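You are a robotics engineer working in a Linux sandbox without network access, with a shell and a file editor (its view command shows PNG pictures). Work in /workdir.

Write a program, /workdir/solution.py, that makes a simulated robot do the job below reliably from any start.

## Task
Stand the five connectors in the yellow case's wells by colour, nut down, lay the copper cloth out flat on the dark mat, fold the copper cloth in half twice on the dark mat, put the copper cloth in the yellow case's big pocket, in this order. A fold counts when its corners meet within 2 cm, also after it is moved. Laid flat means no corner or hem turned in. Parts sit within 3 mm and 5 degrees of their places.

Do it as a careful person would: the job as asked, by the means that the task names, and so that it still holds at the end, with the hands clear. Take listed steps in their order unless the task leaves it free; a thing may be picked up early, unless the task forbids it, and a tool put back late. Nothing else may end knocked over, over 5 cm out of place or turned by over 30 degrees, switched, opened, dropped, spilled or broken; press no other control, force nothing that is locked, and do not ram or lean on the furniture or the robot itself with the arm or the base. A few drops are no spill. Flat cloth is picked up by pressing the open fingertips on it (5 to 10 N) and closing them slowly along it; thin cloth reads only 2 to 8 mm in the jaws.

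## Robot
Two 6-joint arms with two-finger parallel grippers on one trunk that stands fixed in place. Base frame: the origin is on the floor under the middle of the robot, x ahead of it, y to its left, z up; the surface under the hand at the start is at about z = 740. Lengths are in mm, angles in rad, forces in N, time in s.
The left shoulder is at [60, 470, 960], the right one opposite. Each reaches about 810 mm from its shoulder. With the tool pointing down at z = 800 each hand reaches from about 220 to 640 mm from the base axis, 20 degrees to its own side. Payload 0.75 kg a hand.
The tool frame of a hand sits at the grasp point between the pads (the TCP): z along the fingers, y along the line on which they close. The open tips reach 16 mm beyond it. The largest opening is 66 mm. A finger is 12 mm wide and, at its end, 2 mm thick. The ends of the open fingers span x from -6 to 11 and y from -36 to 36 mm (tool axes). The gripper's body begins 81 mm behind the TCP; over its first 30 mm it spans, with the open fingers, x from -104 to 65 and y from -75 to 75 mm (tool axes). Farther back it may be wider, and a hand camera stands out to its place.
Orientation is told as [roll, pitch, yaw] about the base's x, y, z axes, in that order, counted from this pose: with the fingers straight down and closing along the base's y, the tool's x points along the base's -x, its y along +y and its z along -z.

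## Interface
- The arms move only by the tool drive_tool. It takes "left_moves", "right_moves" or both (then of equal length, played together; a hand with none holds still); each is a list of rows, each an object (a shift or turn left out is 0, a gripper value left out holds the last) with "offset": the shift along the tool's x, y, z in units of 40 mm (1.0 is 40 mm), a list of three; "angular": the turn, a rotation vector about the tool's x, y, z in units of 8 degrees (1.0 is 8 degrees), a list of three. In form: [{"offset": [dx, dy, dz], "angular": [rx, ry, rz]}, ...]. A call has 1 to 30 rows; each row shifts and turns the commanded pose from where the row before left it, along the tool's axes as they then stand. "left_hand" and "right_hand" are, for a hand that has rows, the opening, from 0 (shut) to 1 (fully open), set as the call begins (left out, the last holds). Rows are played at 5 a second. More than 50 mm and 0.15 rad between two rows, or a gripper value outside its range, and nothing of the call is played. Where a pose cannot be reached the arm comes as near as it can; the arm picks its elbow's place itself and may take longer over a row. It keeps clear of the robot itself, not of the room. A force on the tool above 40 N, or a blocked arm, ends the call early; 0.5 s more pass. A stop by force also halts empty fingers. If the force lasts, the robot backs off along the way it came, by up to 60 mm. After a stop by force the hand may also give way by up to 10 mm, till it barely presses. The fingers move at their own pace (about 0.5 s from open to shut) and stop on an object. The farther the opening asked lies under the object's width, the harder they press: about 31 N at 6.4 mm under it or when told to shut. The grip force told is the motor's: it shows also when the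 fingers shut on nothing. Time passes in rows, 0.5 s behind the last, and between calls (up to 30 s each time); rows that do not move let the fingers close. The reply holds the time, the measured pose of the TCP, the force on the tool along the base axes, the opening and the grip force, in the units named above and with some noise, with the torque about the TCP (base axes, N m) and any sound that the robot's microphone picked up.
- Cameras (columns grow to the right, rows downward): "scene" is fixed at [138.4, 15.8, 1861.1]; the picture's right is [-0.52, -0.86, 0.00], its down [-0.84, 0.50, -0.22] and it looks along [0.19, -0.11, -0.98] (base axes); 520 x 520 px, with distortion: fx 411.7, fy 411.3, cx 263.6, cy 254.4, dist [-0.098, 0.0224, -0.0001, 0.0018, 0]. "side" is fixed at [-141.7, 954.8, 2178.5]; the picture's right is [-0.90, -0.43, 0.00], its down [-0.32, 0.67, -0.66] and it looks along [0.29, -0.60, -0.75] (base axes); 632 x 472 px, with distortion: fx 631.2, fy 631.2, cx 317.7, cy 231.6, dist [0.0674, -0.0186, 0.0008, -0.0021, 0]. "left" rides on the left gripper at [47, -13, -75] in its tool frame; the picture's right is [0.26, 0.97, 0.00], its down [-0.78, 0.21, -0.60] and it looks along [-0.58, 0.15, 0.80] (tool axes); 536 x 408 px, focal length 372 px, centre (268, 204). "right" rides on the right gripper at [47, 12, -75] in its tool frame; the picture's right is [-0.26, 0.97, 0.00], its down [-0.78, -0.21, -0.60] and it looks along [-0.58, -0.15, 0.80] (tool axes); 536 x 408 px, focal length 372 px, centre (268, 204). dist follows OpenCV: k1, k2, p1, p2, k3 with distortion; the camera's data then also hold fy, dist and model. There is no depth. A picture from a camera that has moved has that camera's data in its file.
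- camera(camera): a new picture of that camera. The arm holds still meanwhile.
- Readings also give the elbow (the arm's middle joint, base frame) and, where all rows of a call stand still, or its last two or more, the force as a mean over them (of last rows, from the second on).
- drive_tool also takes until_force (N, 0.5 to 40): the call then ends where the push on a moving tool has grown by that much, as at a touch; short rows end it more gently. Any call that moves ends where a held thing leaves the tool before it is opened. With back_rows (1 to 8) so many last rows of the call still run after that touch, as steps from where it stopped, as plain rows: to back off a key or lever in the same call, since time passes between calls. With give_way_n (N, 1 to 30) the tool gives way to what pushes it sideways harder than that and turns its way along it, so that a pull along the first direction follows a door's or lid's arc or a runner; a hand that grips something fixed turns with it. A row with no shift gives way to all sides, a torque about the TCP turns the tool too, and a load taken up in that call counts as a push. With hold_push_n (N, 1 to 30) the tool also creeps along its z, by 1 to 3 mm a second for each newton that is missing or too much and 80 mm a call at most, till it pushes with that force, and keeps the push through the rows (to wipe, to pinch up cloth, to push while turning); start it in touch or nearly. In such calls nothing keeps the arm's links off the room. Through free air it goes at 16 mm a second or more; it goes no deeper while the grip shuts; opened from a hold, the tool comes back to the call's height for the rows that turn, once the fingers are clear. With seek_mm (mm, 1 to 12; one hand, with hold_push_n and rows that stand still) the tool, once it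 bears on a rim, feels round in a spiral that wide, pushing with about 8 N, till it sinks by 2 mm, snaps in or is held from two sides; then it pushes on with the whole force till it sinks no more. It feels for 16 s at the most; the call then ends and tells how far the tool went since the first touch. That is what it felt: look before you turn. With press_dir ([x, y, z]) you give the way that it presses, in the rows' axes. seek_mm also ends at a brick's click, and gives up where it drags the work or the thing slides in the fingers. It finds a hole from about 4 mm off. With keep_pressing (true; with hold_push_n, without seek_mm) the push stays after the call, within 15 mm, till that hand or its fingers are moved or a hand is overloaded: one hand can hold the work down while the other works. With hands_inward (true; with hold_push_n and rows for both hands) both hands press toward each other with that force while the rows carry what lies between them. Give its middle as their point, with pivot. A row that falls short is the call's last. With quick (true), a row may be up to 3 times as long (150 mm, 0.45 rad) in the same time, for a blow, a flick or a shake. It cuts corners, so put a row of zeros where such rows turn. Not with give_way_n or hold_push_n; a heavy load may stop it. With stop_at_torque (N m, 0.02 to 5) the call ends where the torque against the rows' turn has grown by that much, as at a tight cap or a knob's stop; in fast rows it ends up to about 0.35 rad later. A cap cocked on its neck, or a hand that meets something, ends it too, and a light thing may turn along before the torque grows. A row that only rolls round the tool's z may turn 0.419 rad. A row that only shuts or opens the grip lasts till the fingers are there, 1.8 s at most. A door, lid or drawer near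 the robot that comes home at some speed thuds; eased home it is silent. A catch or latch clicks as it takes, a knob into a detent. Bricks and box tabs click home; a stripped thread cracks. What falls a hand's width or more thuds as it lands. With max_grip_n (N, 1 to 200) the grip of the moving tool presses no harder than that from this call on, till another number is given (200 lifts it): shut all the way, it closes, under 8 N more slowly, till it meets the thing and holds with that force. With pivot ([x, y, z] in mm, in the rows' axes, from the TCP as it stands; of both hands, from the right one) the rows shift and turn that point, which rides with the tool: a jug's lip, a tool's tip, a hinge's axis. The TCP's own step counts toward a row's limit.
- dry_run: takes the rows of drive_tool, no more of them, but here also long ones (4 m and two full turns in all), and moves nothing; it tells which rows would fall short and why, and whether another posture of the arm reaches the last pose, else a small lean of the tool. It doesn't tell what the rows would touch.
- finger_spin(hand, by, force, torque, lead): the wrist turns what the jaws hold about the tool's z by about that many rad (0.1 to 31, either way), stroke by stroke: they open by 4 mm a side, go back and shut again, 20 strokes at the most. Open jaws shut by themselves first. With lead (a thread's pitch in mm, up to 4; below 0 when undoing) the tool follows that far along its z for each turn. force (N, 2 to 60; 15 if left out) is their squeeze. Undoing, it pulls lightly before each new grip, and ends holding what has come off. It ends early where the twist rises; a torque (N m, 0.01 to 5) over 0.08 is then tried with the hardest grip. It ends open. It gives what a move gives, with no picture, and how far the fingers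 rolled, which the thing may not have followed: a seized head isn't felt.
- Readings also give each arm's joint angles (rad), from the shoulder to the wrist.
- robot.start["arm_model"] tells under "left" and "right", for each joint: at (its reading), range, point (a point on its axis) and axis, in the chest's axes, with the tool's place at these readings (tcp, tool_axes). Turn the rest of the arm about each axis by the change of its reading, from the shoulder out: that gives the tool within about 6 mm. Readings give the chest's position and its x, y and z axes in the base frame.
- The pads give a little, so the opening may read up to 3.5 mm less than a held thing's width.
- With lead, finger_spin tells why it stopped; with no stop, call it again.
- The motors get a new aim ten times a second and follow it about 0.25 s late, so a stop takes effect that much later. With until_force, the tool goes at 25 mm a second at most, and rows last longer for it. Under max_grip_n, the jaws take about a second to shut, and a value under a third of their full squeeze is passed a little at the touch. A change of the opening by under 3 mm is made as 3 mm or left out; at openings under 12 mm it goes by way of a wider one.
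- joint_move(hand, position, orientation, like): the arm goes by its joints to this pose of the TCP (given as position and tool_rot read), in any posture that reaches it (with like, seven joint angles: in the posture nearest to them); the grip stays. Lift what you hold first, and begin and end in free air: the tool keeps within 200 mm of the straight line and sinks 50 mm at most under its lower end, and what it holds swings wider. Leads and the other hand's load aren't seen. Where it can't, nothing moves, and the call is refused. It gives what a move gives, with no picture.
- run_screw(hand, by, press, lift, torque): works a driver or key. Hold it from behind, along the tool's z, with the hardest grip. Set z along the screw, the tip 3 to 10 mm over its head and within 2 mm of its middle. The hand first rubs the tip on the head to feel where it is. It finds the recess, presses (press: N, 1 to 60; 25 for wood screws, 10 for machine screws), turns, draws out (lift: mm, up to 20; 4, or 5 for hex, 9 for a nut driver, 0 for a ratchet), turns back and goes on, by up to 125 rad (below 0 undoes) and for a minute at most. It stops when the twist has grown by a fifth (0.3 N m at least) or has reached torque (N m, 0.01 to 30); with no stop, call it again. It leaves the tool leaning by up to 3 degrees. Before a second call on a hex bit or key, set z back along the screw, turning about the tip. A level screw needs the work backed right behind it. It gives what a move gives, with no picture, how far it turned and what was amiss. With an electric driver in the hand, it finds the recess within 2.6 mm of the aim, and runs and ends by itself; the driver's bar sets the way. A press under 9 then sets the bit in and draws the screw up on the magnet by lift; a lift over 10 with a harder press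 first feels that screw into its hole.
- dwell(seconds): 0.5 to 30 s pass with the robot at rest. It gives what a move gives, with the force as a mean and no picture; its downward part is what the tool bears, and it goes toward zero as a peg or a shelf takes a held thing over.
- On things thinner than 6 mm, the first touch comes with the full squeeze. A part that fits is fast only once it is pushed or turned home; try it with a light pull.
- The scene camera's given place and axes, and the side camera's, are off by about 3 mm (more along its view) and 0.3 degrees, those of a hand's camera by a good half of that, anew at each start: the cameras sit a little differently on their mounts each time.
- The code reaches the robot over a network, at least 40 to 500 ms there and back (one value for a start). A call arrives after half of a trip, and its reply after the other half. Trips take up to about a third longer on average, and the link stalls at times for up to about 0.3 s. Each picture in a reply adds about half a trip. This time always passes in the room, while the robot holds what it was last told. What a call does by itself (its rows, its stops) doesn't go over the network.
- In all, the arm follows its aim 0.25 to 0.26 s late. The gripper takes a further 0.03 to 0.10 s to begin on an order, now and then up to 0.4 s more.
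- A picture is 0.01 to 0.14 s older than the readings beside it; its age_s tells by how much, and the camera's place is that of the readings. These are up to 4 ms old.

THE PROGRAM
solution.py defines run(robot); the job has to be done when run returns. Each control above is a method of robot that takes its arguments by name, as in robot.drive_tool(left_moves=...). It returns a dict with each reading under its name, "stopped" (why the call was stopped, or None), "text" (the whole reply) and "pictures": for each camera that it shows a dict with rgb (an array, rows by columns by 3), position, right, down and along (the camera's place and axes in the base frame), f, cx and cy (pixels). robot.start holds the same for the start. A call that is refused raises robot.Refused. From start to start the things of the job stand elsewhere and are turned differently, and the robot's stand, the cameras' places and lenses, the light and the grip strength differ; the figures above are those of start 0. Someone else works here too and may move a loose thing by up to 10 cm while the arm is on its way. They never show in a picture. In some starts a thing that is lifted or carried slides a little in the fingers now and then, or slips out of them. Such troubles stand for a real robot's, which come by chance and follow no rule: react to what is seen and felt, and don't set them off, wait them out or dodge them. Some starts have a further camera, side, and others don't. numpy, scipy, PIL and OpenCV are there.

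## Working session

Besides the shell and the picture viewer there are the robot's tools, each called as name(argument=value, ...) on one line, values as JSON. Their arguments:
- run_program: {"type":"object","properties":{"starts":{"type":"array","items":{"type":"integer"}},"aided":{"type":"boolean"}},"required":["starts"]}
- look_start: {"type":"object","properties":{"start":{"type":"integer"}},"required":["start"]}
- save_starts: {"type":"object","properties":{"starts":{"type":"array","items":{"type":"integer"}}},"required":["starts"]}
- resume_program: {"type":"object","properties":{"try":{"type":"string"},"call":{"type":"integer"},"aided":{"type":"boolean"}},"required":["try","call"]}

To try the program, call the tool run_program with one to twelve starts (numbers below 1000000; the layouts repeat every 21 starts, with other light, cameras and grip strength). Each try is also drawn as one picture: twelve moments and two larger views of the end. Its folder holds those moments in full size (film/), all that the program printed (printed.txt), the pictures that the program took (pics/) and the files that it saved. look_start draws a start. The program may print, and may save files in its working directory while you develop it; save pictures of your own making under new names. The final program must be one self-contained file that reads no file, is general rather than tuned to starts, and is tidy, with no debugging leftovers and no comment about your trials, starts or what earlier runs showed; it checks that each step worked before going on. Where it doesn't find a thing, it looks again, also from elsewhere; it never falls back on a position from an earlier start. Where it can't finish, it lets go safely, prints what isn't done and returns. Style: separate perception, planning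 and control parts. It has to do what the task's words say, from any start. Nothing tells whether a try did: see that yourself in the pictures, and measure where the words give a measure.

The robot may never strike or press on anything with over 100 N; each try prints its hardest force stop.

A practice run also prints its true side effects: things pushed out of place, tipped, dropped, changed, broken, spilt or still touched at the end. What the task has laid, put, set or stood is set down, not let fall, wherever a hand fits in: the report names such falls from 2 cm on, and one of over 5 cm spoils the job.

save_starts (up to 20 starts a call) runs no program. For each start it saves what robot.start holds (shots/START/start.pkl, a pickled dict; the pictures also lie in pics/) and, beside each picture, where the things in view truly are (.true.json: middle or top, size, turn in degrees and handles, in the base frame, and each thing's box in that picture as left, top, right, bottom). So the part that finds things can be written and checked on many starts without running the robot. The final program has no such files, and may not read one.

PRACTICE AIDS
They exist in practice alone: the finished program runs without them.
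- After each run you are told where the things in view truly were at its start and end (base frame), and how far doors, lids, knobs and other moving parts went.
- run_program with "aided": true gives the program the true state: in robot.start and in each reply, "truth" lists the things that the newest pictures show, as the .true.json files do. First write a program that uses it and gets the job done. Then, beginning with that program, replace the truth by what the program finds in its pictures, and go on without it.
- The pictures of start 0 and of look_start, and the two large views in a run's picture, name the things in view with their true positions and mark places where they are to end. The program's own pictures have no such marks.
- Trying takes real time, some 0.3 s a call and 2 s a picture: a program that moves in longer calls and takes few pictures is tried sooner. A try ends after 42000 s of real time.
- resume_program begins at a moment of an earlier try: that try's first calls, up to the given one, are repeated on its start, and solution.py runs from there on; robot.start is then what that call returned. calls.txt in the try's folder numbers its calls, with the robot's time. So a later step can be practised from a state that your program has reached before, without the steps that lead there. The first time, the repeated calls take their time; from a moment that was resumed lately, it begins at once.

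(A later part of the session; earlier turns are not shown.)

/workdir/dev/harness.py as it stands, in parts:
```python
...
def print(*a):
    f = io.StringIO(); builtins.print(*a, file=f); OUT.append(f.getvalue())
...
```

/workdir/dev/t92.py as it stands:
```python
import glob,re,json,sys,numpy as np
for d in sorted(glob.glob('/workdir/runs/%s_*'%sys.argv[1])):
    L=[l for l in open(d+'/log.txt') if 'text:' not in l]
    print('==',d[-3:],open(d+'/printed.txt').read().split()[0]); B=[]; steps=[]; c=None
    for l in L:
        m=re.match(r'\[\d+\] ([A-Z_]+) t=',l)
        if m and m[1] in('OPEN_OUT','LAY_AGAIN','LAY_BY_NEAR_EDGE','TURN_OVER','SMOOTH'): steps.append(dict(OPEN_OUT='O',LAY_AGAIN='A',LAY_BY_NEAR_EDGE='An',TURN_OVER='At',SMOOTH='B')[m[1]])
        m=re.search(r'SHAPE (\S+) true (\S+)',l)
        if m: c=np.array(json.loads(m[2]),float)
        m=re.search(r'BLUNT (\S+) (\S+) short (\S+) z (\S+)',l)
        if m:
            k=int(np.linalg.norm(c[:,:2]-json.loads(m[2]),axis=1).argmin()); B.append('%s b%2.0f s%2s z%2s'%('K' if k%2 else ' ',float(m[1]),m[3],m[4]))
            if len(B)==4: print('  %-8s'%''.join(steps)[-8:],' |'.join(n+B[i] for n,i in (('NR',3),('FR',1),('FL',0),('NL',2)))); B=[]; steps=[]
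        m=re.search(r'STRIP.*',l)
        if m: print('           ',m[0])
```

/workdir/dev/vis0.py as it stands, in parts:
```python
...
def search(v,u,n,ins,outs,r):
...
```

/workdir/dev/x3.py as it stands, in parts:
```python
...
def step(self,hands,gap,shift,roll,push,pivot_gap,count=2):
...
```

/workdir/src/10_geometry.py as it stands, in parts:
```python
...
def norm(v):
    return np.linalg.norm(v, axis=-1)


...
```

run_program(starts=[156,157,158,159,160,161,162,163,164,165,166,167], aided=true)

```text
start 156: the program ran to its end; ended at 659 s after 389 calls; force stops 0; side effects: shield cloth is still touched; picture: runs/071_start156/film.png
truly, at the start (base frame, mm): red attenuator middle [290.0, -597.0, 768.0], turned -3.0 degrees; orange attenuator middle [230.0, -367.0, 768.0], turned 110.0 degrees; blue attenuator middle [242.0, -275.0, 768.0], turned -104.0 degrees; white finned load middle [339.0, -549.0, 769.0], turned -81.0 degrees; green stub aerial middle [232.0, -323.0, 780.0], turned -105.0 degrees; copper cloth middle [467.0, 310.0, 759.0], its own corners [[514.0, 401.0, 744.0], [465.0, 325.0, 741.0], [407.0, 205.0, 741.0], [538.0, 373.0, 741.0]], 23% lying open; dark mat top [430.0, -30.0, 742.0], turned -90.0 degrees; yellow case's big pocket top [465.0, -375.0, 744.0], turned -90.0 degrees; yellow case middle [435.0, -375.0, 757.0], turned -90.0 degrees
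truly, at the end (base frame, mm): red attenuator middle [290.0, -597.0, 768.0], turned -3.0 degrees; orange attenuator middle [230.0, -367.0, 768.0], turned 110.0 degrees; blue attenuator middle [242.0, -275.0, 768.0], turned -104.0 degrees; white finned load middle [339.0, -549.0, 769.0], turned -81.0 degrees; green stub aerial middle [232.0, -323.0, 780.0], turned -105.0 degrees; copper cloth middle [434.0, -12.0, 745.0], its own corners [[567.0, -138.0, 744.0], [570.0, 121.0, 756.0], [276.0, 147.0, 745.0], [291.0, -166.0, 759.0]], 93% lying open; dark mat top [430.0, -30.0, 742.0], turned -90.0 degrees; yellow case's big pocket top [465.0, -375.0, 744.0], turned -90.0 degrees; leaflet middle [789.0, -180.0, 873.0], turned -82.0 degrees; yellow case middle [435.0, -375.0, 757.0], turned -90.0 degrees; carton of tripod heads middle [850.0, 464.0, 787.0], turned -89.0 degrees
V0 23 O D 42 S 49 L 94 F1 50 (10) e6 F2 27 (26) FQ g9 27 (32) e24 Dt 28 (32) e22 Dt 28 (36) e20 Dt 30 (48) e21 G D 38 O D 46 S 45 L 95 A TIME t658

start 157: the program ran to its end; ended at 647 s after 386 calls; force stops 0; side effects: none; picture: runs/071_start157/film.png
truly, at the start (base frame, mm): red attenuator middle [260.0, -393.0, 768.0], turned -94.0 degrees; orange attenuator middle [312.0, -530.0, 768.0], turned 177.0 degrees; blue attenuator middle [239.0, -267.0, 768.0], turned -89.0 degrees; white finned load middle [295.0, -594.0, 769.0], turned 68.0 degrees; green stub aerial middle [258.0, -348.0, 780.0], turned -85.0 degrees; copper cloth middle [457.0, 287.0, 759.0], its own corners [[514.0, 366.0, 754.0], [463.0, 298.0, 741.0], [391.0, 175.0, 743.0], [511.0, 325.0, 747.0]], 21% lying open; dark mat top [430.0, -30.0, 742.0], turned -90.0 degrees; yellow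 case's big pocket top [465.0, -375.0, 744.0], turned -90.0 degrees; yellow case middle [435.0, -375.0, 757.0], turned -90.0 degrees
truly, at the end (base frame, mm): red attenuator middle [260.0, -393.0, 768.0], turned -94.0 degrees; orange attenuator middle [312.0, -530.0, 768.0], turned 177.0 degrees; blue attenuator middle [239.0, -267.0, 768.0], turned -89.0 degrees; white finned load middle [295.0, -594.0, 769.0], turned 68.0 degrees; green stub aerial middle [258.0, -348.0, 780.0], turned -85.0 degrees; copper cloth middle [420.0, -25.0, 743.0], its own corners [[576.0, -189.0, 746.0], [579.0, 129.0, 752.0], [263.0, 138.0, 743.0], [267.0, -167.0, 743.0]], 100% lying open; dark mat top [430.0, -30.0, 742.0], turned -90.0 degrees; yellow case's big pocket top [465.0, -375.0, 744.0], turned -90.0 degrees; yellow case middle [435.0, -375.0, 757.0], turned -90.0 degrees; leaflet middle [764.0, -210.0, 873.0], turned -89.0 degrees
V1 21 O D 44 S ! 31 O D 24 D 19 D 25 ! 25 G D 25 O D 46 S 47 L 95 B 98 At L 98 B 100 TIME t646

start 158: the program ran to its end; ended at 547 s after 325 calls; force stops 0; side effects: none; picture: runs/071_start158/film.png
truly, at the start (base frame, mm): red attenuator middle [337.0, -535.0, 768.0], turned -47.0 degrees; orange attenuator middle [243.0, -434.0, 768.0], turned 10.0 degrees; blue attenuator middle [241.0, -276.0, 768.0], turned -82.0 degrees; white finned load middle [252.0, -500.0, 769.0], turned -94.0 degrees; green stub aerial middle [251.0, -335.0, 780.0], turned -102.0 degrees; copper cloth middle [482.0, 248.0, 759.0], its own corners [[527.0, 341.0, 746.0], [482.0, 265.0, 741.0], [417.0, 141.0, 743.0], [543.0, 295.0, 741.0]], 22% lying open; dark mat top [430.0, -30.0, 742.0], turned -90.0 degrees;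 yellow case's big pocket top [465.0, -375.0, 744.0], turned -90.0 degrees; yellow case middle [435.0, -375.0, 757.0], turned -90.0 degrees; leaflet middle [787.0, 0.0, 873.0], turned -86.0 degrees
truly, at the end (base frame, mm): red attenuator middle [337.0, -535.0, 768.0], turned -47.0 degrees; orange attenuator middle [243.0, -434.0, 768.0], turned 10.0 degrees; blue attenuator middle [241.0, -276.0, 768.0], turned -82.0 degrees; white finned load middle [252.0, -500.0, 769.0], turned -94.0 degrees; green stub aerial middle [251.0, -335.0, 780.0], turned -102.0 degrees; copper cloth middle [460.0, -391.0, 748.0], its own corners [[379.0, -317.0, 746.0], [376.0, -319.0, 745.0], [385.0, -315.0, 754.0], [390.0, -314.0, 747.0]], 26% lying open; dark mat top [430.0, -30.0, 742.0], turned -90.0 degrees; yellow case's big pocket top [466.0, -375.0, 744.0], turned -90.0 degrees; yellow case middle [435.0, -375.0, 757.0], turned -90.0 degrees
V0 22 O D 41 S 48 L 97 B 96 At L 98 B 99 F1 50 (12) e8 F2 27 (32) FQ g6 27 (22) e7 W g6 26 (15) e10 END0 t546

start 159: the program ran to its end; ended at 689 s after 376 calls; force stops 0; side effects: none; picture: runs/071_start159/film.png
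truly, at the start (base frame, mm): red attenuator middle [469.0, -589.0, 768.0], turned -82.0 degrees; orange attenuator middle [304.0, -462.0, 768.0], turned -127.0 degrees; blue attenuator middle [280.0, -304.0, 768.0], turned -98.0 degrees; white finned load middle [301.0, -533.0, 769.0], turned 56.0 degrees; green stub aerial middle [291.0, -406.0, 780.0], turned -31.0 degrees; copper cloth middle [393.0, 267.0, 758.0], its own corners [[489.0, 307.0, 744.0], [394.0, 281.0, 741.0], [291.0, 200.0, 741.0], [455.0, 246.0, 741.0]], 21% lying open; dark mat top [480.0, -30.0, 742.0], turned -90.0 degrees; yellow case's big pocket top [515.0, -375.0, 744.0], turned -90.0 degrees; yellow case middle [485.0, -375.0, 757.0], turned -90.0 degrees
truly, at the end (base frame, mm): red attenuator middle [469.0, -589.0, 768.0], turned -82.0 degrees; orange attenuator middle [304.0, -462.0, 768.0], turned -127.0 degrees; blue attenuator middle [280.0, -304.0, 768.0], turned -98.0 degrees; white finned load middle [301.0, -533.0, 769.0], turned 56.0 degrees; green stub aerial middle [291.0, -406.0, 780.0], turned -31.0 degrees; copper cloth middle [443.0, -28.0, 747.0], its own corners [[360.0, 35.0, 743.0], [365.0, 47.0, 743.0], [369.0, 54.0, 746.0], [371.0, 46.0, 758.0]], 27% lying open; dark mat top [480.0, -30.0, 742.0], turned -90.0 degrees; yellow case's big pocket top [515.0, -375.0, 744.0], turned -90.0 degrees
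V1 21 O D 41 S 48 L 96 F1 51 (20) G D 33 O D 32 D 46 D 44 S 50 L 99 F1 50 (14) e11 F2 27 (22) TIME t688

start 160: the program ran to its end; ended at 676 s after 370 calls; force stops 0; side effects: none; picture: runs/071_start160/film.png
truly, at the start (base frame, mm): red attenuator middle [382.0, -639.0, 768.0], turned 45.0 degrees; orange attenuator middle [238.0, -474.0, 768.0], turned -114.0 degrees; blue attenuator middle [256.0, -267.0, 768.0], turned -92.0 degrees; white finned load middle [406.0, -537.0, 769.0], turned 21.0 degrees; green stub aerial middle [242.0, -375.0, 780.0], turned -101.0 degrees; copper cloth middle [429.0, 324.0, 758.0], its own corners [[467.0, 413.0, 741.0], [422.0, 339.0, 741.0], [369.0, 225.0, 741.0], [512.0, 363.0, 742.0]], 22% lying open; dark mat top [430.0, -30.0, 742.0], turned -90.0 degrees; yellow case's big pocket top [465.0, -375.0, 744.0], turned -90.0 degrees; yellow case middle [435.0, -375.0, 757.0], turned -90.0 degrees
truly, at the end (base frame, mm): red attenuator middle [382.0, -639.0, 768.0], turned 45.0 degrees; orange attenuator middle [238.0, -474.0, 768.0], turned -114.0 degrees; blue attenuator middle [256.0, -267.0, 768.0], turned -92.0 degrees; white finned load middle [406.0, -537.0, 769.0], turned 21.0 degrees; green stub aerial middle [242.0, -375.0, 780.0], turned -101.0 degrees; copper cloth middle [430.0, 5.0, 743.0], its own corners [[276.0, -157.0, 743.0], [597.0, -147.0, 752.0], [584.0, 172.0, 743.0], [263.0, 158.0, 749.0]], 99% lying open; dark mat top [430.0, -30.0, 742.0], turned -90.0 degrees; yellow case's big pocket top [465.0, -375.0, 744.0], turned -90.0 degrees; yellow case middle [435.0, -375.0, 757.0], turned -90.0 degrees; leaflet middle [782.0, -165.0, 873.0], turned -97.0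 degrees
V1 22 O D 36 S 42 L 97 F1 50 (26) e9 G D 36 O D 39 S 56 L 98 B 99 At L 96 A L 100 B 99 TIME t675

start 161: the program ran to its end; ended at 642 s after 366 calls; force stops 0; side effects: shield cloth is still touched; picture: runs/071_start161/film.png
truly, at the start (base frame, mm): red attenuator middle [244.0, -377.0, 768.0], turned -74.0 degrees; orange attenuator middle [247.0, -592.0, 768.0], turned -97.0 degrees; blue attenuator middle [243.0, -326.0, 768.0], turned -105.0 degrees; white finned load middle [352.0, -582.0, 769.0], turned -120.0 degrees; green stub aerial middle [245.0, -510.0, 780.0], turned 135.0 degrees; copper cloth middle [427.0, 291.0, 763.0], its own corners [[503.0, 345.0, 752.0], [426.0, 291.0, 741.0], [346.0, 193.0, 741.0], [490.0, 332.0, 756.0]], 19% lying open; dark mat top [430.0, -80.0, 742.0], turned -90.0 degrees; yellow case's big pocket top [465.0, -425.0, 744.0], turned -90.0 degrees; yellow case middle [435.0, -425.0, 757.0], turned -90.0 degrees
truly, at the end (base frame, mm): red attenuator middle [244.0, -377.0, 768.0], turned -74.0 degrees; orange attenuator middle [247.0, -592.0, 768.0], turned -97.0 degrees; blue attenuator middle [243.0, -326.0, 768.0], turned -105.0 degrees; white finned load middle [352.0, -582.0, 769.0], turned -120.0 degrees; green stub aerial middle [245.0, -510.0, 780.0], turned 135.0 degrees; copper cloth middle [434.0, -68.0, 744.0], its own corners [[288.0, 92.0, 755.0], [570.0, 62.0, 743.0], [559.0, -211.0, 759.0], [266.0, -222.0, 752.0]], 94% lying open; dark mat top [430.0, -80.0, 742.0], turned -90.0 degrees; yellow case's big pocket top [465.0, -425.0, 744.0], turned -90.0 degrees; leaflet middle [760.0, -242.0, 873.0], turned -89.0 degrees; yellow case middle [435.0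, -425.0, 757.0], turned -90.0 degrees
V0 19 O D 32 S 26 ! 27 O D 28 D 28 S 50 L 73 A L 97 B 100 At L 99 A L 95 B 97 At TIME t641

start 162: the program ran to its end; ended at 643 s after 326 calls; force stops 0; side effects: none; picture: runs/071_start162/film.png
truly, at the start (base frame, mm): red attenuator middle [328.0, -551.0, 768.0], turned 80.0 degrees; orange attenuator middle [241.0, -596.0, 768.0], turned 32.0 degrees; blue attenuator middle [259.0, -270.0, 768.0], turned 103.0 degrees; white finned load middle [235.0, -507.0, 769.0], turned -177.0 degrees; green stub aerial middle [228.0, -436.0, 780.0], turned -93.0 degrees; copper cloth middle [465.0, 301.0, 760.0], its own corners [[540.0, 359.0, 752.0], [464.0, 313.0, 741.0], [378.0, 220.0, 741.0], [533.0, 325.0, 741.0]], 19% lying open; dark mat top [430.0, -30.0, 742.0], turned -90.0 degrees; yellow case's big pocket top [465.0, -375.0, 744.0], turned -90.0 degrees; yellow case middle [435.0, -375.0, 757.0], turned -90.0 degrees; leaflet middle [748.0, -94.0, 873.0], turned -90.0 degrees
truly, at the end (base frame, mm): red attenuator middle [328.0, -551.0, 768.0], turned 80.0 degrees; orange attenuator middle [241.0, -596.0, 768.0], turned 32.0 degrees; blue attenuator middle [259.0, -270.0, 768.0], turned 103.0 degrees; white finned load middle [235.0, -507.0, 769.0], turned -177.0 degrees; green stub aerial middle [228.0, -436.0, 780.0], turned -93.0 degrees; copper cloth middle [402.0, -30.0, 747.0], its own corners [[328.0, 47.0, 744.0], [326.0, 48.0, 745.0], [331.0, 47.0, 754.0], [327.0, 46.0, 743.0]], 25% lying open; dark mat top [430.0, -30.0, 742.0], turned -90.0 degrees; yellow case's big pocket top [465.0, -375.0, 744.0], turned -90.0 degrees
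V1 19 O D 39 S 45 L 95 F1 55 (38) G D 33 O D 55 S 52 L 98 F1 51 (12) e6 F2 25 (12) TIME t642

start 163: the program ran to its end; ended at 656 s after 416 calls; force stops 0; side effects: shield cloth is still touched; picture: runs/071_start163/film.png
truly, at the start (base frame, mm): red attenuator middle [294.0, -475.0, 768.0], turned -116.0 degrees; orange attenuator middle [305.0, -538.0, 768.0], turned 105.0 degrees; blue attenuator middle [309.0, -394.0, 768.0], turned 92.0 degrees; white finned load middle [421.0, -603.0, 769.0], turned -90.0 degrees; green stub aerial middle [362.0, -641.0, 780.0], turned 141.0 degrees; copper cloth middle [434.0, 265.0, 760.0], its own corners [[520.0, 312.0, 750.0], [436.0, 271.0, 741.0], [339.0, 178.0, 741.0], [493.0, 280.0, 748.0]], 19% lying open; dark mat top [480.0, -80.0, 742.0], turned -90.0 degrees; yellow case's big pocket top [515.0, -425.0, 744.0], turned -90.0 degrees; yellow case middle [485.0, -425.0, 757.0], turned -90.0 degrees
truly, at the end (base frame, mm): red attenuator middle [294.0, -475.0, 768.0], turned -116.0 degrees; orange attenuator middle [305.0, -538.0, 768.0], turned 105.0 degrees; blue attenuator middle [309.0, -394.0, 768.0], turned 92.0 degrees; white finned load middle [421.0, -603.0, 769.0], turned -90.0 degrees; green stub aerial middle [362.0, -641.0, 780.0], turned 141.0 degrees; copper cloth middle [454.0, -60.0, 744.0], its own corners [[588.0, -201.0, 766.0], [595.0, 75.0, 754.0], [294.0, 100.0, 743.0], [290.0, -218.0, 751.0]], 98% lying open; dark mat top [480.0, -80.0, 742.0], turned -90.0 degrees; yellow case's big pocket top [515.0, -425.0, 744.0], turned -90.0 degrees; leaflet middle [831.0, -145.0, 873.0], turned -87.0 degrees; yellow case middle [485.0, -425.0, 757.0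], turned -90.0 degrees
V1 19 O D 36 D 32 D 38 S 57 L 95 A L ! 20 O D ! 24 O D 41 S 49 L 98 B 99 A L 100 B 100 At TIME t655

start 164: the program ran to its end; ended at 670 s after 373 calls; force stops 0; side effects: none; picture: runs/071_start164/film.png
truly, at the start (base frame, mm): red attenuator middle [238.0, -486.0, 768.0], turned 147.0 degrees; orange attenuator middle [244.0, -547.0, 768.0], turned 110.0 degrees; blue attenuator middle [258.0, -327.0, 768.0], turned -118.0 degrees; white finned load middle [318.0, -577.0, 769.0], turned -95.0 degrees; green stub aerial middle [233.0, -383.0, 780.0], turned -77.0 degrees; copper cloth middle [446.0, 259.0, 759.0], its own corners [[481.0, 358.0, 755.0], [448.0, 268.0, 741.0], [406.0, 142.0, 741.0], [494.0, 313.0, 741.0]], 19% lying open; dark mat top [430.0, -80.0, 742.0], turned -90.0 degrees; yellow case's big pocket top [465.0, -425.0, 744.0], turned -90.0 degrees; yellow case middle [435.0, -425.0, 757.0], turned -90.0 degrees
truly, at the end (base frame, mm): red attenuator middle [238.0, -486.0, 768.0], turned 147.0 degrees; orange attenuator middle [244.0, -547.0, 768.0], turned 110.0 degrees; blue attenuator middle [258.0, -327.0, 768.0], turned -118.0 degrees; white finned load middle [318.0, -577.0, 769.0], turned -95.0 degrees; green stub aerial middle [233.0, -383.0, 780.0], turned -77.0 degrees; copper cloth middle [428.0, -67.0, 743.0], its own corners [[271.0, 92.0, 750.0], [585.0, 81.0, 755.0], [583.0, -229.0, 744.0], [271.0, -217.0, 745.0]], 100% lying open; dark mat top [430.0, -80.0, 742.0], turned -90.0 degrees; yellow case's big pocket top [465.0, -425.0, 744.0], turned -90.0 degrees; yellow case middle [435.0, -425.0, 757.0], turned -90.0 degrees
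V1 19 O D 44 S 45 L 99 F1 51 (12) e9 F2 27 (23) FQ g8 27 (27) e23 Dt 28 (20) e16 Dt 27 (22) e10 G D 42 O D 54 S 56 L 99 B 100 TIME t669

start 165: the program ran to its end; ended at 669 s after 331 calls; force stops 0; side effects: shield cloth is still touched; picture: runs/071_start165/film.png
truly, at the start (base frame, mm): red attenuator middle [328.0, -505.0, 768.0], turned 9.0 degrees; orange attenuator middle [275.0, -492.0, 768.0], turned 2.0 degrees; blue attenuator middle [241.0, -216.0, 768.0], turned -95.0 degrees; white finned load middle [422.0, -517.0, 769.0], turned 180.0 degrees; green stub aerial middle [250.0, -301.0, 780.0], turned 69.0 degrees; copper cloth middle [376.0, 340.0, 760.0], its own corners [[441.0, 421.0, 741.0], [361.0, 351.0, 741.0], [284.0, 285.0, 741.0], [455.0, 352.0, 741.0]], 21% lying open; dark mat top [430.0, 20.0, 742.0], turned -90.0 degrees; yellow case's big pocket top [465.0, -325.0, 744.0], turned -90.0 degrees; yellow case middle [435.0, -325.0, 757.0], turned -90.0 degrees; leaflet middle [772.0, -65.0, 873.0], turned -89.0 degrees
truly, at the end (base frame, mm): red attenuator middle [328.0, -505.0, 768.0], turned 9.0 degrees; orange attenuator middle [275.0, -492.0, 768.0], turned 2.0 degrees; blue attenuator middle [241.0, -216.0, 768.0], turned -95.0 degrees; white finned load middle [422.0, -517.0, 769.0], turned 180.0 degrees; green stub aerial middle [250.0, -301.0, 780.0], turned 69.0 degrees; copper cloth middle [480.0, 63.0, 749.0], its own corners [[359.0, 75.0, 743.0], [545.0, -143.0, 785.0], [347.0, 60.0, 765.0], [558.0, 270.0, 744.0]], 53% lying open; dark mat top [430.0, 20.0, 742.0], turned -90.0 degrees; yellow case's big pocket top [465.0, -325.0, 744.0], turned -90.0 degrees; leaflet middle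 [772.0, -65.0, 873.0], turned -89.0 degrees; yellow case middle [435.0, -325.0, 757.0], turned -90.0 degrees
V1 21 O D 39 S 63 L 99 F1 52 (12) e9 F2 27 (24) FQ g8 26 (23) e24 Dt 27 (26) e21 Dt 28 (43) G D 40 O D 56 S 54 TIME t668

start 166: the program ran to its end; ended at 662 s after 406 calls; force stops 0; side effects: shield cloth is still touched; picture: runs/071_start166/film.png
truly, at the start (base frame, mm): red attenuator middle [233.0, -478.0, 768.0], turned 39.0 degrees; orange attenuator middle [247.0, -398.0, 768.0], turned -79.0 degrees; blue attenuator middle [223.0, -313.0, 768.0], turned -94.0 degrees; white finned load middle [384.0, -555.0, 769.0], turned 66.0 degrees; green stub aerial middle [242.0, -560.0, 780.0], turned 35.0 degrees; copper cloth middle [353.0, 261.0, 761.0], its own corners [[437.0, 315.0, 753.0], [353.0, 275.0, 741.0], [264.0, 173.0, 743.0], [426.0, 274.0, 741.0]], 18% lying open; dark mat top [430.0, -30.0, 742.0], turned -90.0 degrees; yellow case's big pocket top [465.0, -375.0, 744.0], turned -90.0 degrees; yellow case middle [435.0, -375.0, 757.0], turned -90.0 degrees
truly, at the end (base frame, mm): red attenuator middle [233.0, -478.0, 768.0], turned 39.0 degrees; orange attenuator middle [247.0, -398.0, 768.0], turned -79.0 degrees; blue attenuator middle [223.0, -313.0, 768.0], turned -94.0 degrees; white finned load middle [384.0, -555.0, 769.0], turned 66.0 degrees; green stub aerial middle [242.0, -560.0, 780.0], turned 35.0 degrees; copper cloth middle [472.0, 35.0, 751.0], its own corners [[543.0, 242.0, 776.0], [397.0, 38.0, 754.0], [537.0, -164.0, 782.0], [351.0, 41.0, 773.0]], 46% lying open; dark mat top [430.0, -30.0, 742.0], turned -90.0 degrees; yellow case's big pocket top [465.0, -375.0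, 744.0], turned -90.0 degrees; yellow case middle [435.0, -375.0, 757.0], turned -90.0 degrees; leaflet middle [809.0, -110.0, 873.0], turned -89.0 degrees
V0 18 O D 39 S 43 L 100 B 99 At L 98 F1 52 (23) e4 G D 28 O D 39 S 45 L ! 22 O D 37 D 38 S 47 TIME t662

start 167: the program ran to its end; ended at 662 s after 411 calls; force stops 0; side effects: shield cloth is still touched; picture: runs/071_start167/film.png
truly, at the start (base frame, mm): red attenuator middle [308.0, -556.0, 768.0], turned 43.0 degrees; orange attenuator middle [227.0, -360.0, 768.0], turned -122.0 degrees; blue attenuator middle [222.0, -280.0, 768.0], turned -91.0 degrees; white finned load middle [254.0, -453.0, 769.0], turned -92.0 degrees; green stub aerial middle [261.0, -313.0, 780.0], turned 127.0 degrees; copper cloth middle [410.0, 294.0, 760.0], its own corners [[468.0, 370.0, 744.0], [405.0, 307.0, 741.0], [325.0, 206.0, 741.0], [484.0, 346.0, 741.0]], 21% lying open; dark mat top [430.0, -30.0, 742.0], turned -90.0 degrees; yellow case's big pocket top [465.0, -375.0, 744.0], turned -90.0 degrees; yellow case middle [435.0, -375.0, 757.0], turned -90.0 degrees
truly, at the end (base frame, mm): red attenuator middle [308.0, -556.0, 768.0], turned 43.0 degrees; orange attenuator middle [227.0, -360.0, 768.0], turned -122.0 degrees; blue attenuator middle [222.0, -280.0, 768.0], turned -91.0 degrees; white finned load middle [254.0, -453.0, 769.0], turned -92.0 degrees; green stub aerial middle [261.0, -313.0, 780.0], turned 127.0 degrees; copper cloth middle [317.0, 204.0, 747.0], its own corners [[342.0, 46.0, 754.0], [381.0, 207.0, 741.0], [425.0, 346.0, 751.0], [261.0, 72.0, 752.0]], 37% lying open; dark mat top [430.0, -30.0, 742.0], turned -90.0 degrees; yellow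 case's big pocket top [465.0, -375.0, 744.0], turned -90.0 degrees; yellow case middle [435.0, -375.0, 757.0], turned -90.0 degrees
V0 21 O D 42 S 53 L 81 A L 98 B 100 A L 100 F1 51 (10) e21 F2 26 (22) FQ g8 27 (28) e29 Dt 27 (27) e19 G D 28 O D 38 TIME t662
```

```bash
cd /workdir/dev; sed -i "s/        m=re.search(r'STRIP.\*',l)/        m=re.search(r'FACE (\\\\S+)',l)\n        if m: steps.append('+' if m[1]=='1' else '-')\n        m=re.search(r'STRIP.*',l)/" t92.py; python3 t92.py 071; cat > t94.py <<'E'
import glob,re,json,sys,numpy as np
I=lambda a:'('+','.join('%3d'%x for x in np.rint(a))+')'
for d in sorted(sum([glob.glob('/workdir/runs/%s_*'%r) for r in sys.argv[1:]],[])):
    L=[l for l in open(d+'/log.txt') if 'text:' not in l]; step=None; o=None
    for l in L:
        m=re.match(r'\[\d+\] ([A-Z_]+) t=',l)
        if m: step=m[1]
        m=re.search(r'order (.*)',l)
        if m: o=json.loads(m[1])
        m=re.search(r'SHAPE (\S+) true (\S+)',l); k=re.search(r'(hanging) .* (\[\[\S+\]\])$',l)
        if (m or k) and step in('QUARTER','SQUARE_UP','DRAW_TOP','STOW'):
            c=np.array(json.loads((m or k)[2]),float)[o]; md=np.median(c,0); md[2]=743
            print('\n'+d[-3:]+(' K=NL' if o[3]%2 else ' K=NR') if k else '\n        ','hang' if k else step[:4].lower(),' '.join(n+I(p-md) for n,p in zip('NR FR FL NL'.split(),c)),'%2d'%np.linalg.norm(c[:,None]-c,axis=-1).max(),end=' ')
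        m=re.search(r'STACK (\S+) offset (\S+)',l)
        if m: print('e',m[1],m[2],end=' ')
        m=re.search(r'slid l (\S+) miss (\S+) (\S+)',l)
        if m and step=='DRAW_TOP': print('slid',m[3],end=' ')
E
python3 t94.py 071
```

```text
== 156 V0
  O+       NR  b 5 s23 z 0 |FRK b 1 s14 z11 |FL  b 2 s 4 z 1 |NLK b 1 s 5 z 9
            STRIP 5.7 L [-1,-3,10] R [-7,-5,0]
== 157 V1
  OOO+     NR  b 2 s 2 z 3 |FRK b 4 s15 z13 |FL  b 0 s 1 z14 |NLK b12 s11 z 0
  B        NR  b 2 s 2 z 1 |FRK b 4 s16 z13 |FL  b 0 s 0 z13 |NLK b13 s18 z 0
  At-      NRK b18 s28 z13 |FR  b 0 s 4 z 3 |FLK b 3 s 9 z 9 |NL  b 1 s 0 z 6
  B        NRK b12 s26 z 0 |FR  b 1 s 1 z 3 |FLK b 4 s10 z 9 |NL  b 2 s 3 z 0
== 158 V0
  O+       NR  b 1 s 1 z 7 |FRK b 1 s 3 z 0 |FL  b 0 s 3 z 5 |NLK b10 s15 z 0
  B        NR  b 2 s 6 z 0 |FRK b 1 s 9 z 0 |FL  b 1 s-1 z 6 |NLK b12 s26 z 0
  At-      NRK b11 s20 z11 |FR  b 0 s 4 z 0 |FLK b 2 s20 z20 |NL  b 1 s-2 z 2
  B        NRK b 3 s 8 z11 |FR  b 1 s 3 z 0 |FLK b 3 s21 z20 |NL  b 0 s-2 z 0
            STRIP 7.8 L [-5,-1,3] R [0,1,12]
== 159 V1
  O+       NR  b 0 s 3 z 0 |FRK b 1 s 4 z 0 |FL  b 1 s 4 z 4 |NLK b 4 s-1 z 1
  O+       NR  b 1 s 4 z 7 |FRK b 1 s 2 z 0 |FL  b 0 s 5 z 4 |NLK b 0 s 5 z10
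            STRIP 11.2 L [-3,-8,11] R [-1,-7,6]
== 160 V1
  O+       NR  b 2 s 5 z12 |FRK b 1 s20 z21 |FL  b 0 s 1 z 0 |NLK b 1 s 7 z11
            STRIP 8.7 L [-3,-5,13] R [-18,-18,5]
  O+       NR  b 1 s-3 z 7 |FRK b12 s31 z13 |FL  b 1 s 5 z 0 |NLK b 2 s10 z 9
  B        NR  b 0 s 1 z 3 |FRK b 8 s19 z20 |FL  b 0 s 3 z 0 |NLK b 2 s10 z 9
  At-A-    NR  b 1 s 5 z 0 |FRK b 0 s 3 z 9 |FL  b 0 s-0 z 1 |NLK b15 s23 z13
  B        NR  b 0 s 6 z 0 |FRK b 0 s 6 z 9 |FL  b 0 s-2 z 0 |NLK b 2 s 7 z 6
== 161 V0
  OO+A-    NRK b 7 s15 z14 |FR  b 1 s 4 z 0 |FLK b 9 s 7 z 0 |NL  b 0 s 3 z 7
  B        NRK b 7 s16 z14 |FR  b 1 s 4 z 1 |FLK b12 s17 z 0 |NL  b 0 s 4 z 7
  At-A-    NRK b11 s20 z11 |FR  b 0 s 4 z 0 |FLK b 8 s10 z 0 |NL  b 6 s 7 z15
  B        NRK b 2 s12 z10 |FR  b 1 s 2 z 0 |FLK b18 s23 z 0 |NL  b 4 s 6 z12
== 162 V1
  O+       NR  b 4 s-2 z 2 |FRK b 1 s 0 z 0 |FL  b 1 s 8 z 0 |NLK b 4 s 7 z 9
  O+       NRK b 0 s-2 z 6 |FR  b 3 s 2 z 0 |FLK b 3 s14 z 9 |NL  b 1 s 4 z 4
            STRIP 6.4 L [0,1,12] R [-1,2,5]
== 163 V1
  O+A+OO+  NR  b 4 s 7 z 0 |FRK b 0 s 2 z 0 |FL  b 0 s 5 z 8 |NLK b10 s11 z 0
  BA-      NRK b10 s18 z 9 |FR  b 1 s 7 z 4 |FLK b 3 s 9 z 9 |NL  b 3 s-0 z 0
  B        NRK b 2 s 7 z 8 |FR  b 1 s 4 z 4 |FLK b38 s11 z 9 |NL  b 2 s 1 z 0
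== 164 V1
  O+       NR  b 5 s 7 z 0 |FRK b 2 s 7 z 0 |FL  b 3 s 6 z 0 |NLK b 1 s 3 z 8
            STRIP 9.1 L [-2,-7,9] R [-3,-6,0]
  O+       NRK b13 s17 z 4 |FR  b 0 s 5 z 1 |FLK b 3 s19 z12 |NL  b 0 s 1 z 6
  B        NRK b13 s16 z 2 |FR  b 1 s 3 z 1 |FLK b 3 s20 z12 |NL  b 1 s 3 z 7
== 165 V1
  O+       NR  b 2 s 5 z 6 |FRK b 1 s 3 z 0 |FL  b 0 s 0 z 0 |NLK b 1 s 4 z11
            STRIP 9.3 L [-2,-7,10] R [-3,-2,2]
== 166 V0
  O+       NR  b 0 s 1 z 6 |FRK b 0 s11 z 9 |FL  b 0 s 2 z 1 |NLK b14 s11 z 0
  B        NR  b 1 s 1 z 3 |FRK b 0 s13 z 9 |FL  b 1 s 1 z 2 |NLK b14 s14 z 0
  At-      NRK b 4 s 7 z 1 |FR  b 0 s 5 z 4 |FLK b 3 s12 z13 |NL  b 3 s-1 z11
            STRIP 3.7 L [-18,13,6] R [-3,6,2]
== 167 V0
  O+A-     NRK b20 s39 z18 |FR  b 3 s 5 z 0 |FLK b 0 s21 z18 |NL  b 4 s 8 z13
  BA-      NR  b 2 s 5 z 9 |FRK b 1 s 4 z 0 |FL  b 5 s 9 z 0 |NLK b 4 s 8 z 0
            STRIP 20.8 L [-1,1,2] R [1,6,8]

156 K=NL hang NR(  4,-10, 16) FR(  9,  2, 18) FL( -4, -2, 18) NL( -4, 18, 39) 37 
         quar NR(  4, -4,  0) FR( 14,  4,  6) FL( -4,  4,  4) NL( -4,-12, 16) 26 
         squa NR(  4, -4,  0) FR( 14,  4,  6) FL( -4,  4,  4) NL( -4,-20, 16) 31 e 23.9 [-12,20] slid [2,2,-2] 
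         draw NR(  8,-10,  0) FR( 14, 11,  4) FL( -8, 10,  3) NL( -8,-11, 15) 32 e 22.4 [-9,20] slid [0,0,-2] 
         draw NR( 10,-18,  0) FR( 14,  7,  2) FL(-10, 11,  2) NL(-12, -7, 15) 35 e 20.1 [-7,18] slid [0,0,-3] 
         draw NR( 13,-24,  0) FR( 16,  2,  0) FL(-13, 16,  0) NL(-15, -2, 12) 47 e 21.1 [-2,20] 
158 K=NR hang NR(  0,-19, 32) FR( -4,  0, 20) FL( 18,  0, 20) NL(  0,  9, 25) 28 
         quar NR(  2,-28,  0) FR( -7, -2,  0) FL(  5,  4,  1) NL( -2,  2,  7) 32 
         squa NR(  4,-18,  0) FR( -8,  0,  1) FL(  4,  4,  2) NL( -4,  0,  9) 22 e 7.2 [-6,1] 
         stow NR( -6, -3,  2) FR( -3, -1,  3) FL(  8,  2,  4) NL(  3,  1, 11) 15 e 10.4 [-8,-2] 
159 K=NL hang NR( -6,-12, 22) FR( -4,-10, 18) FL(  8, 10, 14) NL(  4, 24, 28) 37 
         quar NR( -7,-12,  0) FR( -2,  0,  0) FL(  2,  8,  3) NL(  4,  0, 15) 21 
162 K=NR hang NR(  3,-28, 19) FR( -3, -8, 22) FL( -4,  8, 25) NL(  5, 22, 25) 51 
         quar NR(  0, -1,  0) FR(  0,  0,  1) FL( -2,  1,  2) NL(  4,  0, 11) 11 
164 K=NL hang NR(  0,-17, 23) FR(  4, -9, 24) FL(  0,  9, 22) NL(  0, 23, 36) 42 
         quar NR(  8,  2,  1) FR(  6,  0,  3) FL( -6,  0,  1) NL( -8,-12, 13) 23 
         squa NR(  7,  2,  1) FR(  6,  0,  2) FL( -6,  0,  2) NL( -7,-18, 13) 27 e 22.6 [-1,22] slid [-4,-1,0] 
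         draw NR(  8,  0,  0) FR(  8,  0,  2) FL( -8, 10,  0) NL(-12, -6,  5) 20 e 16.1 [3,15] slid [-3,-1,-1] 
         draw NR(  8, -2,  0) FR(  8, -1,  2) FL( -8, 11,  0) NL(-12,  1,  6) 22 e 9.9 [2,9] 
165 K=NL hang NR(  3,-28, 17) FR( -3, -2, 17) FL( -3,  2, 17) NL( 17, 18, 21) 48 
         quar NR( -2, -8,  0) FR(  2,  0,  0) FL( -8,  0,  1) NL( 14,  2, 12) 23 
         squa NR( -2, -4,  0) FR(  2,  4,  1) FL( -6,  2,  1) NL( 14, -2, 12) 23 e 23.8 [-23,6] slid [1,3,-3] 
         draw NR(  8, -5,  0) FR(  1,  0,  1) FL(-17,  1,  0) NL( -1,  0, 12) 25 e 20.8 [-20,2] slid [-7,1,-2] 
         draw NR( 24, -2,  0) FR( 17,  3,  1) FL(-19,  2,  0) NL(-17, -4,  8) 43 
167 K=NL hang NR( 11,-22, 17) FR( 10,-12, 23) FL(-10, 14, 23) NL(-11, 12, 41) 46 
         quar NR( 10,  2,  0) FR(  8,  0,  2) FL( -8,  0,  6) NL( -8,-10,  3) 21 
         squa NR(  7,  3,  0) FR(  7,  2,  2) FL( -8, -2,  7) NL( -7,-21,  0) 27 e 28.5 [10,20] slid [-3,-1,-2] 
         draw NR(  8, -2,  0) FR(  8,  3,  1) FL( -8,  2,  5) NL(-11,-16,  0) 26 e 19.3 [5,7] 
```

```bash
cd /workdir; ls; wc -l src/*; cat src/90_packing.py
```

```text
dev
mont.py
old
pics
runs
shots
solution.py
src
start0
sum.py
sum.txt
   274 src/10_geometry.py
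   395 src/20_vision.py
   190 src/30_connectors.py
   256 src/35_cloth.py
   201 src/40_planning.py
   145 src/50_control.py
   106 src/60_survey.py
   297 src/70_seating.py
   636 src/80_cloth.py
   131 src/90_packing.py
  2631 total


# ======================================================================================
# The order of the steps
# ======================================================================================

class Packing:
    """Looks at the cloth and takes the step that its state calls for, till it lies folded in the pocket."""

    MOST_STEPS = 90
    # After this many seconds the cloth is not spread anew, but packed as it has come out.
    PATIENCE = 1600.0
    FOLD_SLACK = 13.0
    # How far apart the corners may look: to need no more care, after the first fold, and after the second.
    NEAT, STRIP_SPREAD, PACKET_SPREAD = 11.0, 15.0, 16.5

    def __init__(self, job):
        self.job, self.spreading, self.folding = job, Spreading(job), Folding(job)
        self.history, self.faults = [], set()

    def last(self, *steps):
        return bool(self.history) and self.history[-1] in steps

    def repeats(self, step):
        """How many times running that step has just been taken."""
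        return len(list(itertools.takewhile(lambda taken: taken == step, reversed(self.history))))

    def late(self):
        return self.job.clock() > self.PATIENCE

    def accepts(self, good, fault):
        """Whether to go on from a result: if it is good, or if it is too late for another."""
        self.faults.discard(fault)
        if not good and self.late():
            self.faults.add(fault)
        return good or self.late()

    def in_pocket(self, shape):
        return self.last(self.folding.stow) and beyond_pocket(shape, self.job.case) < 6

    def packed(self, shape):
        return self.in_pocket(shape) and self.accepts(self.folding.look_at_stack(shape) < self.PACKET_SPREAD,
                                                      "the corners of the second fold do not meet")

    def step_for_packet(self, shape):
        folding, half = self.folding, CLOTH_SIDE / 2
        if self.last(folding.quarter):
            return folding.square_up
        if self.last(folding.stow):
            return None if self.in_pocket(shape) else folding.stow
        spread = folding.look_at_stack(shape)
        wanted = self.NEAT + 2 * self.repeats(folding.draw_top)
        if spread > wanted and norm(top_shift(folding.stack)) > 5 and self.repeats(folding.draw_top) < 3:
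            return folding.draw_top
        good = spread < self.PACKET_SPREAD and measures(shape, half, half, self.FOLD_SLACK)
        return folding.stow if self.accepts(good, "the corners of the second fold do not meet") else None

    def step_for_strip(self, shape):
        good = self.folding.look_at_strip(shape) < self.STRIP_SPREAD
        return self.folding.quarter if self.accepts(good, "the corners of the first fold do not meet") else None

    def step_for_square(self, shape):
        spreading = self.spreading
        corners = spreading.look_at_corners(shape)
        if turned_in(corners, NEAT_CORNERS) and not self.last(spreading.smooth):
            return spreading.smooth
        bent = turned_in(corners, FLAT_CORNERS)
        if self.accepts(not bent, "a corner of the cloth was turned in"):
            return self.folding.halve
        face_up = spreading.turn_over in self.history[-2:] and all(dent.outward[0] < 0 for dent in bent)
        return spreading.lay_by_near_edge if face_up else spreading.turn_over

    def step_onward(self, shape):
        """The step that goes on from cloth of that shape; None if it has to be spread anew."""
        folding, half = self.folding, CLOTH_SIDE / 2
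        if self.last(folding.quarter, folding.square_up, folding.draw_top, folding.stow):
            if measures(shape, half, half, 40):
                return self.step_for_packet(shape)
        if self.last(folding.halve, folding.quarter) and measures(shape, half, CLOTH_SIDE, self.FOLD_SLACK):
            return self.step_for_strip(shape)
        if is_square(shape) and lies_ready(shape, self.job.mat):
            return self.step_for_square(shape)
        return None

    def step_anew(self, shape):
        """The step that spreads cloth of that shape anew."""
        spreading, folding = self.spreading, self.folding
        if shape.share > 0.68:
            return spreading.lay_again
        folded = self.last(folding.halve, folding.quarter, folding.square_up, folding.draw_top, folding.stow)
        stuck = folded or self.repeats(spreading.open_out) > 1 or not best_tip(self.job.rig.arms["left"], shape)
        return spreading.fetch if stuck else spreading.open_out

    def run(self):
        """Gives what is amiss with the cloth in the end."""
        for _ in range(self.MOST_STEPS):
            shape = self.spreading.shape()
            try:
                if self.packed(shape):
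                    return sorted(self.faults)
                step = self.step_onward(shape)
                if step is None or self.repeats(step) > 2:
                    if self.late():
                        break
                    step = self.step_anew(shape)
                self.job.report(f"{step.__name__}: the cloth covers {shape.share:.0%} of its size")
                self.history.append(step)
                step(shape)
            except Setback as trouble:
                self.job.report(trouble)
                self.spreading.let_go()
        return ["the cloth does not lie folded twice in the pocket"]


def do_job(job):
    """Gives what is not done."""
    job.survey()
    undone = [f"the {name} connector is not in its well" for name in Seating(job).run()]
    job.find_landmarks()
    return undone + Packing(job).run()


def run(robot):
    job = Job(robot)
    try:
        undone = do_job(job)
    except Setback as trouble:
        undone = [f"the job was broken off: {trouble}"]
        job.rig.still(HANDS, 2, gaps=dict.fromkeys(HANDS, FULL_GAP))
    job.park(*HANDS)
    job.report("not done: " + "; ".join(undone) if undone else "done")
```

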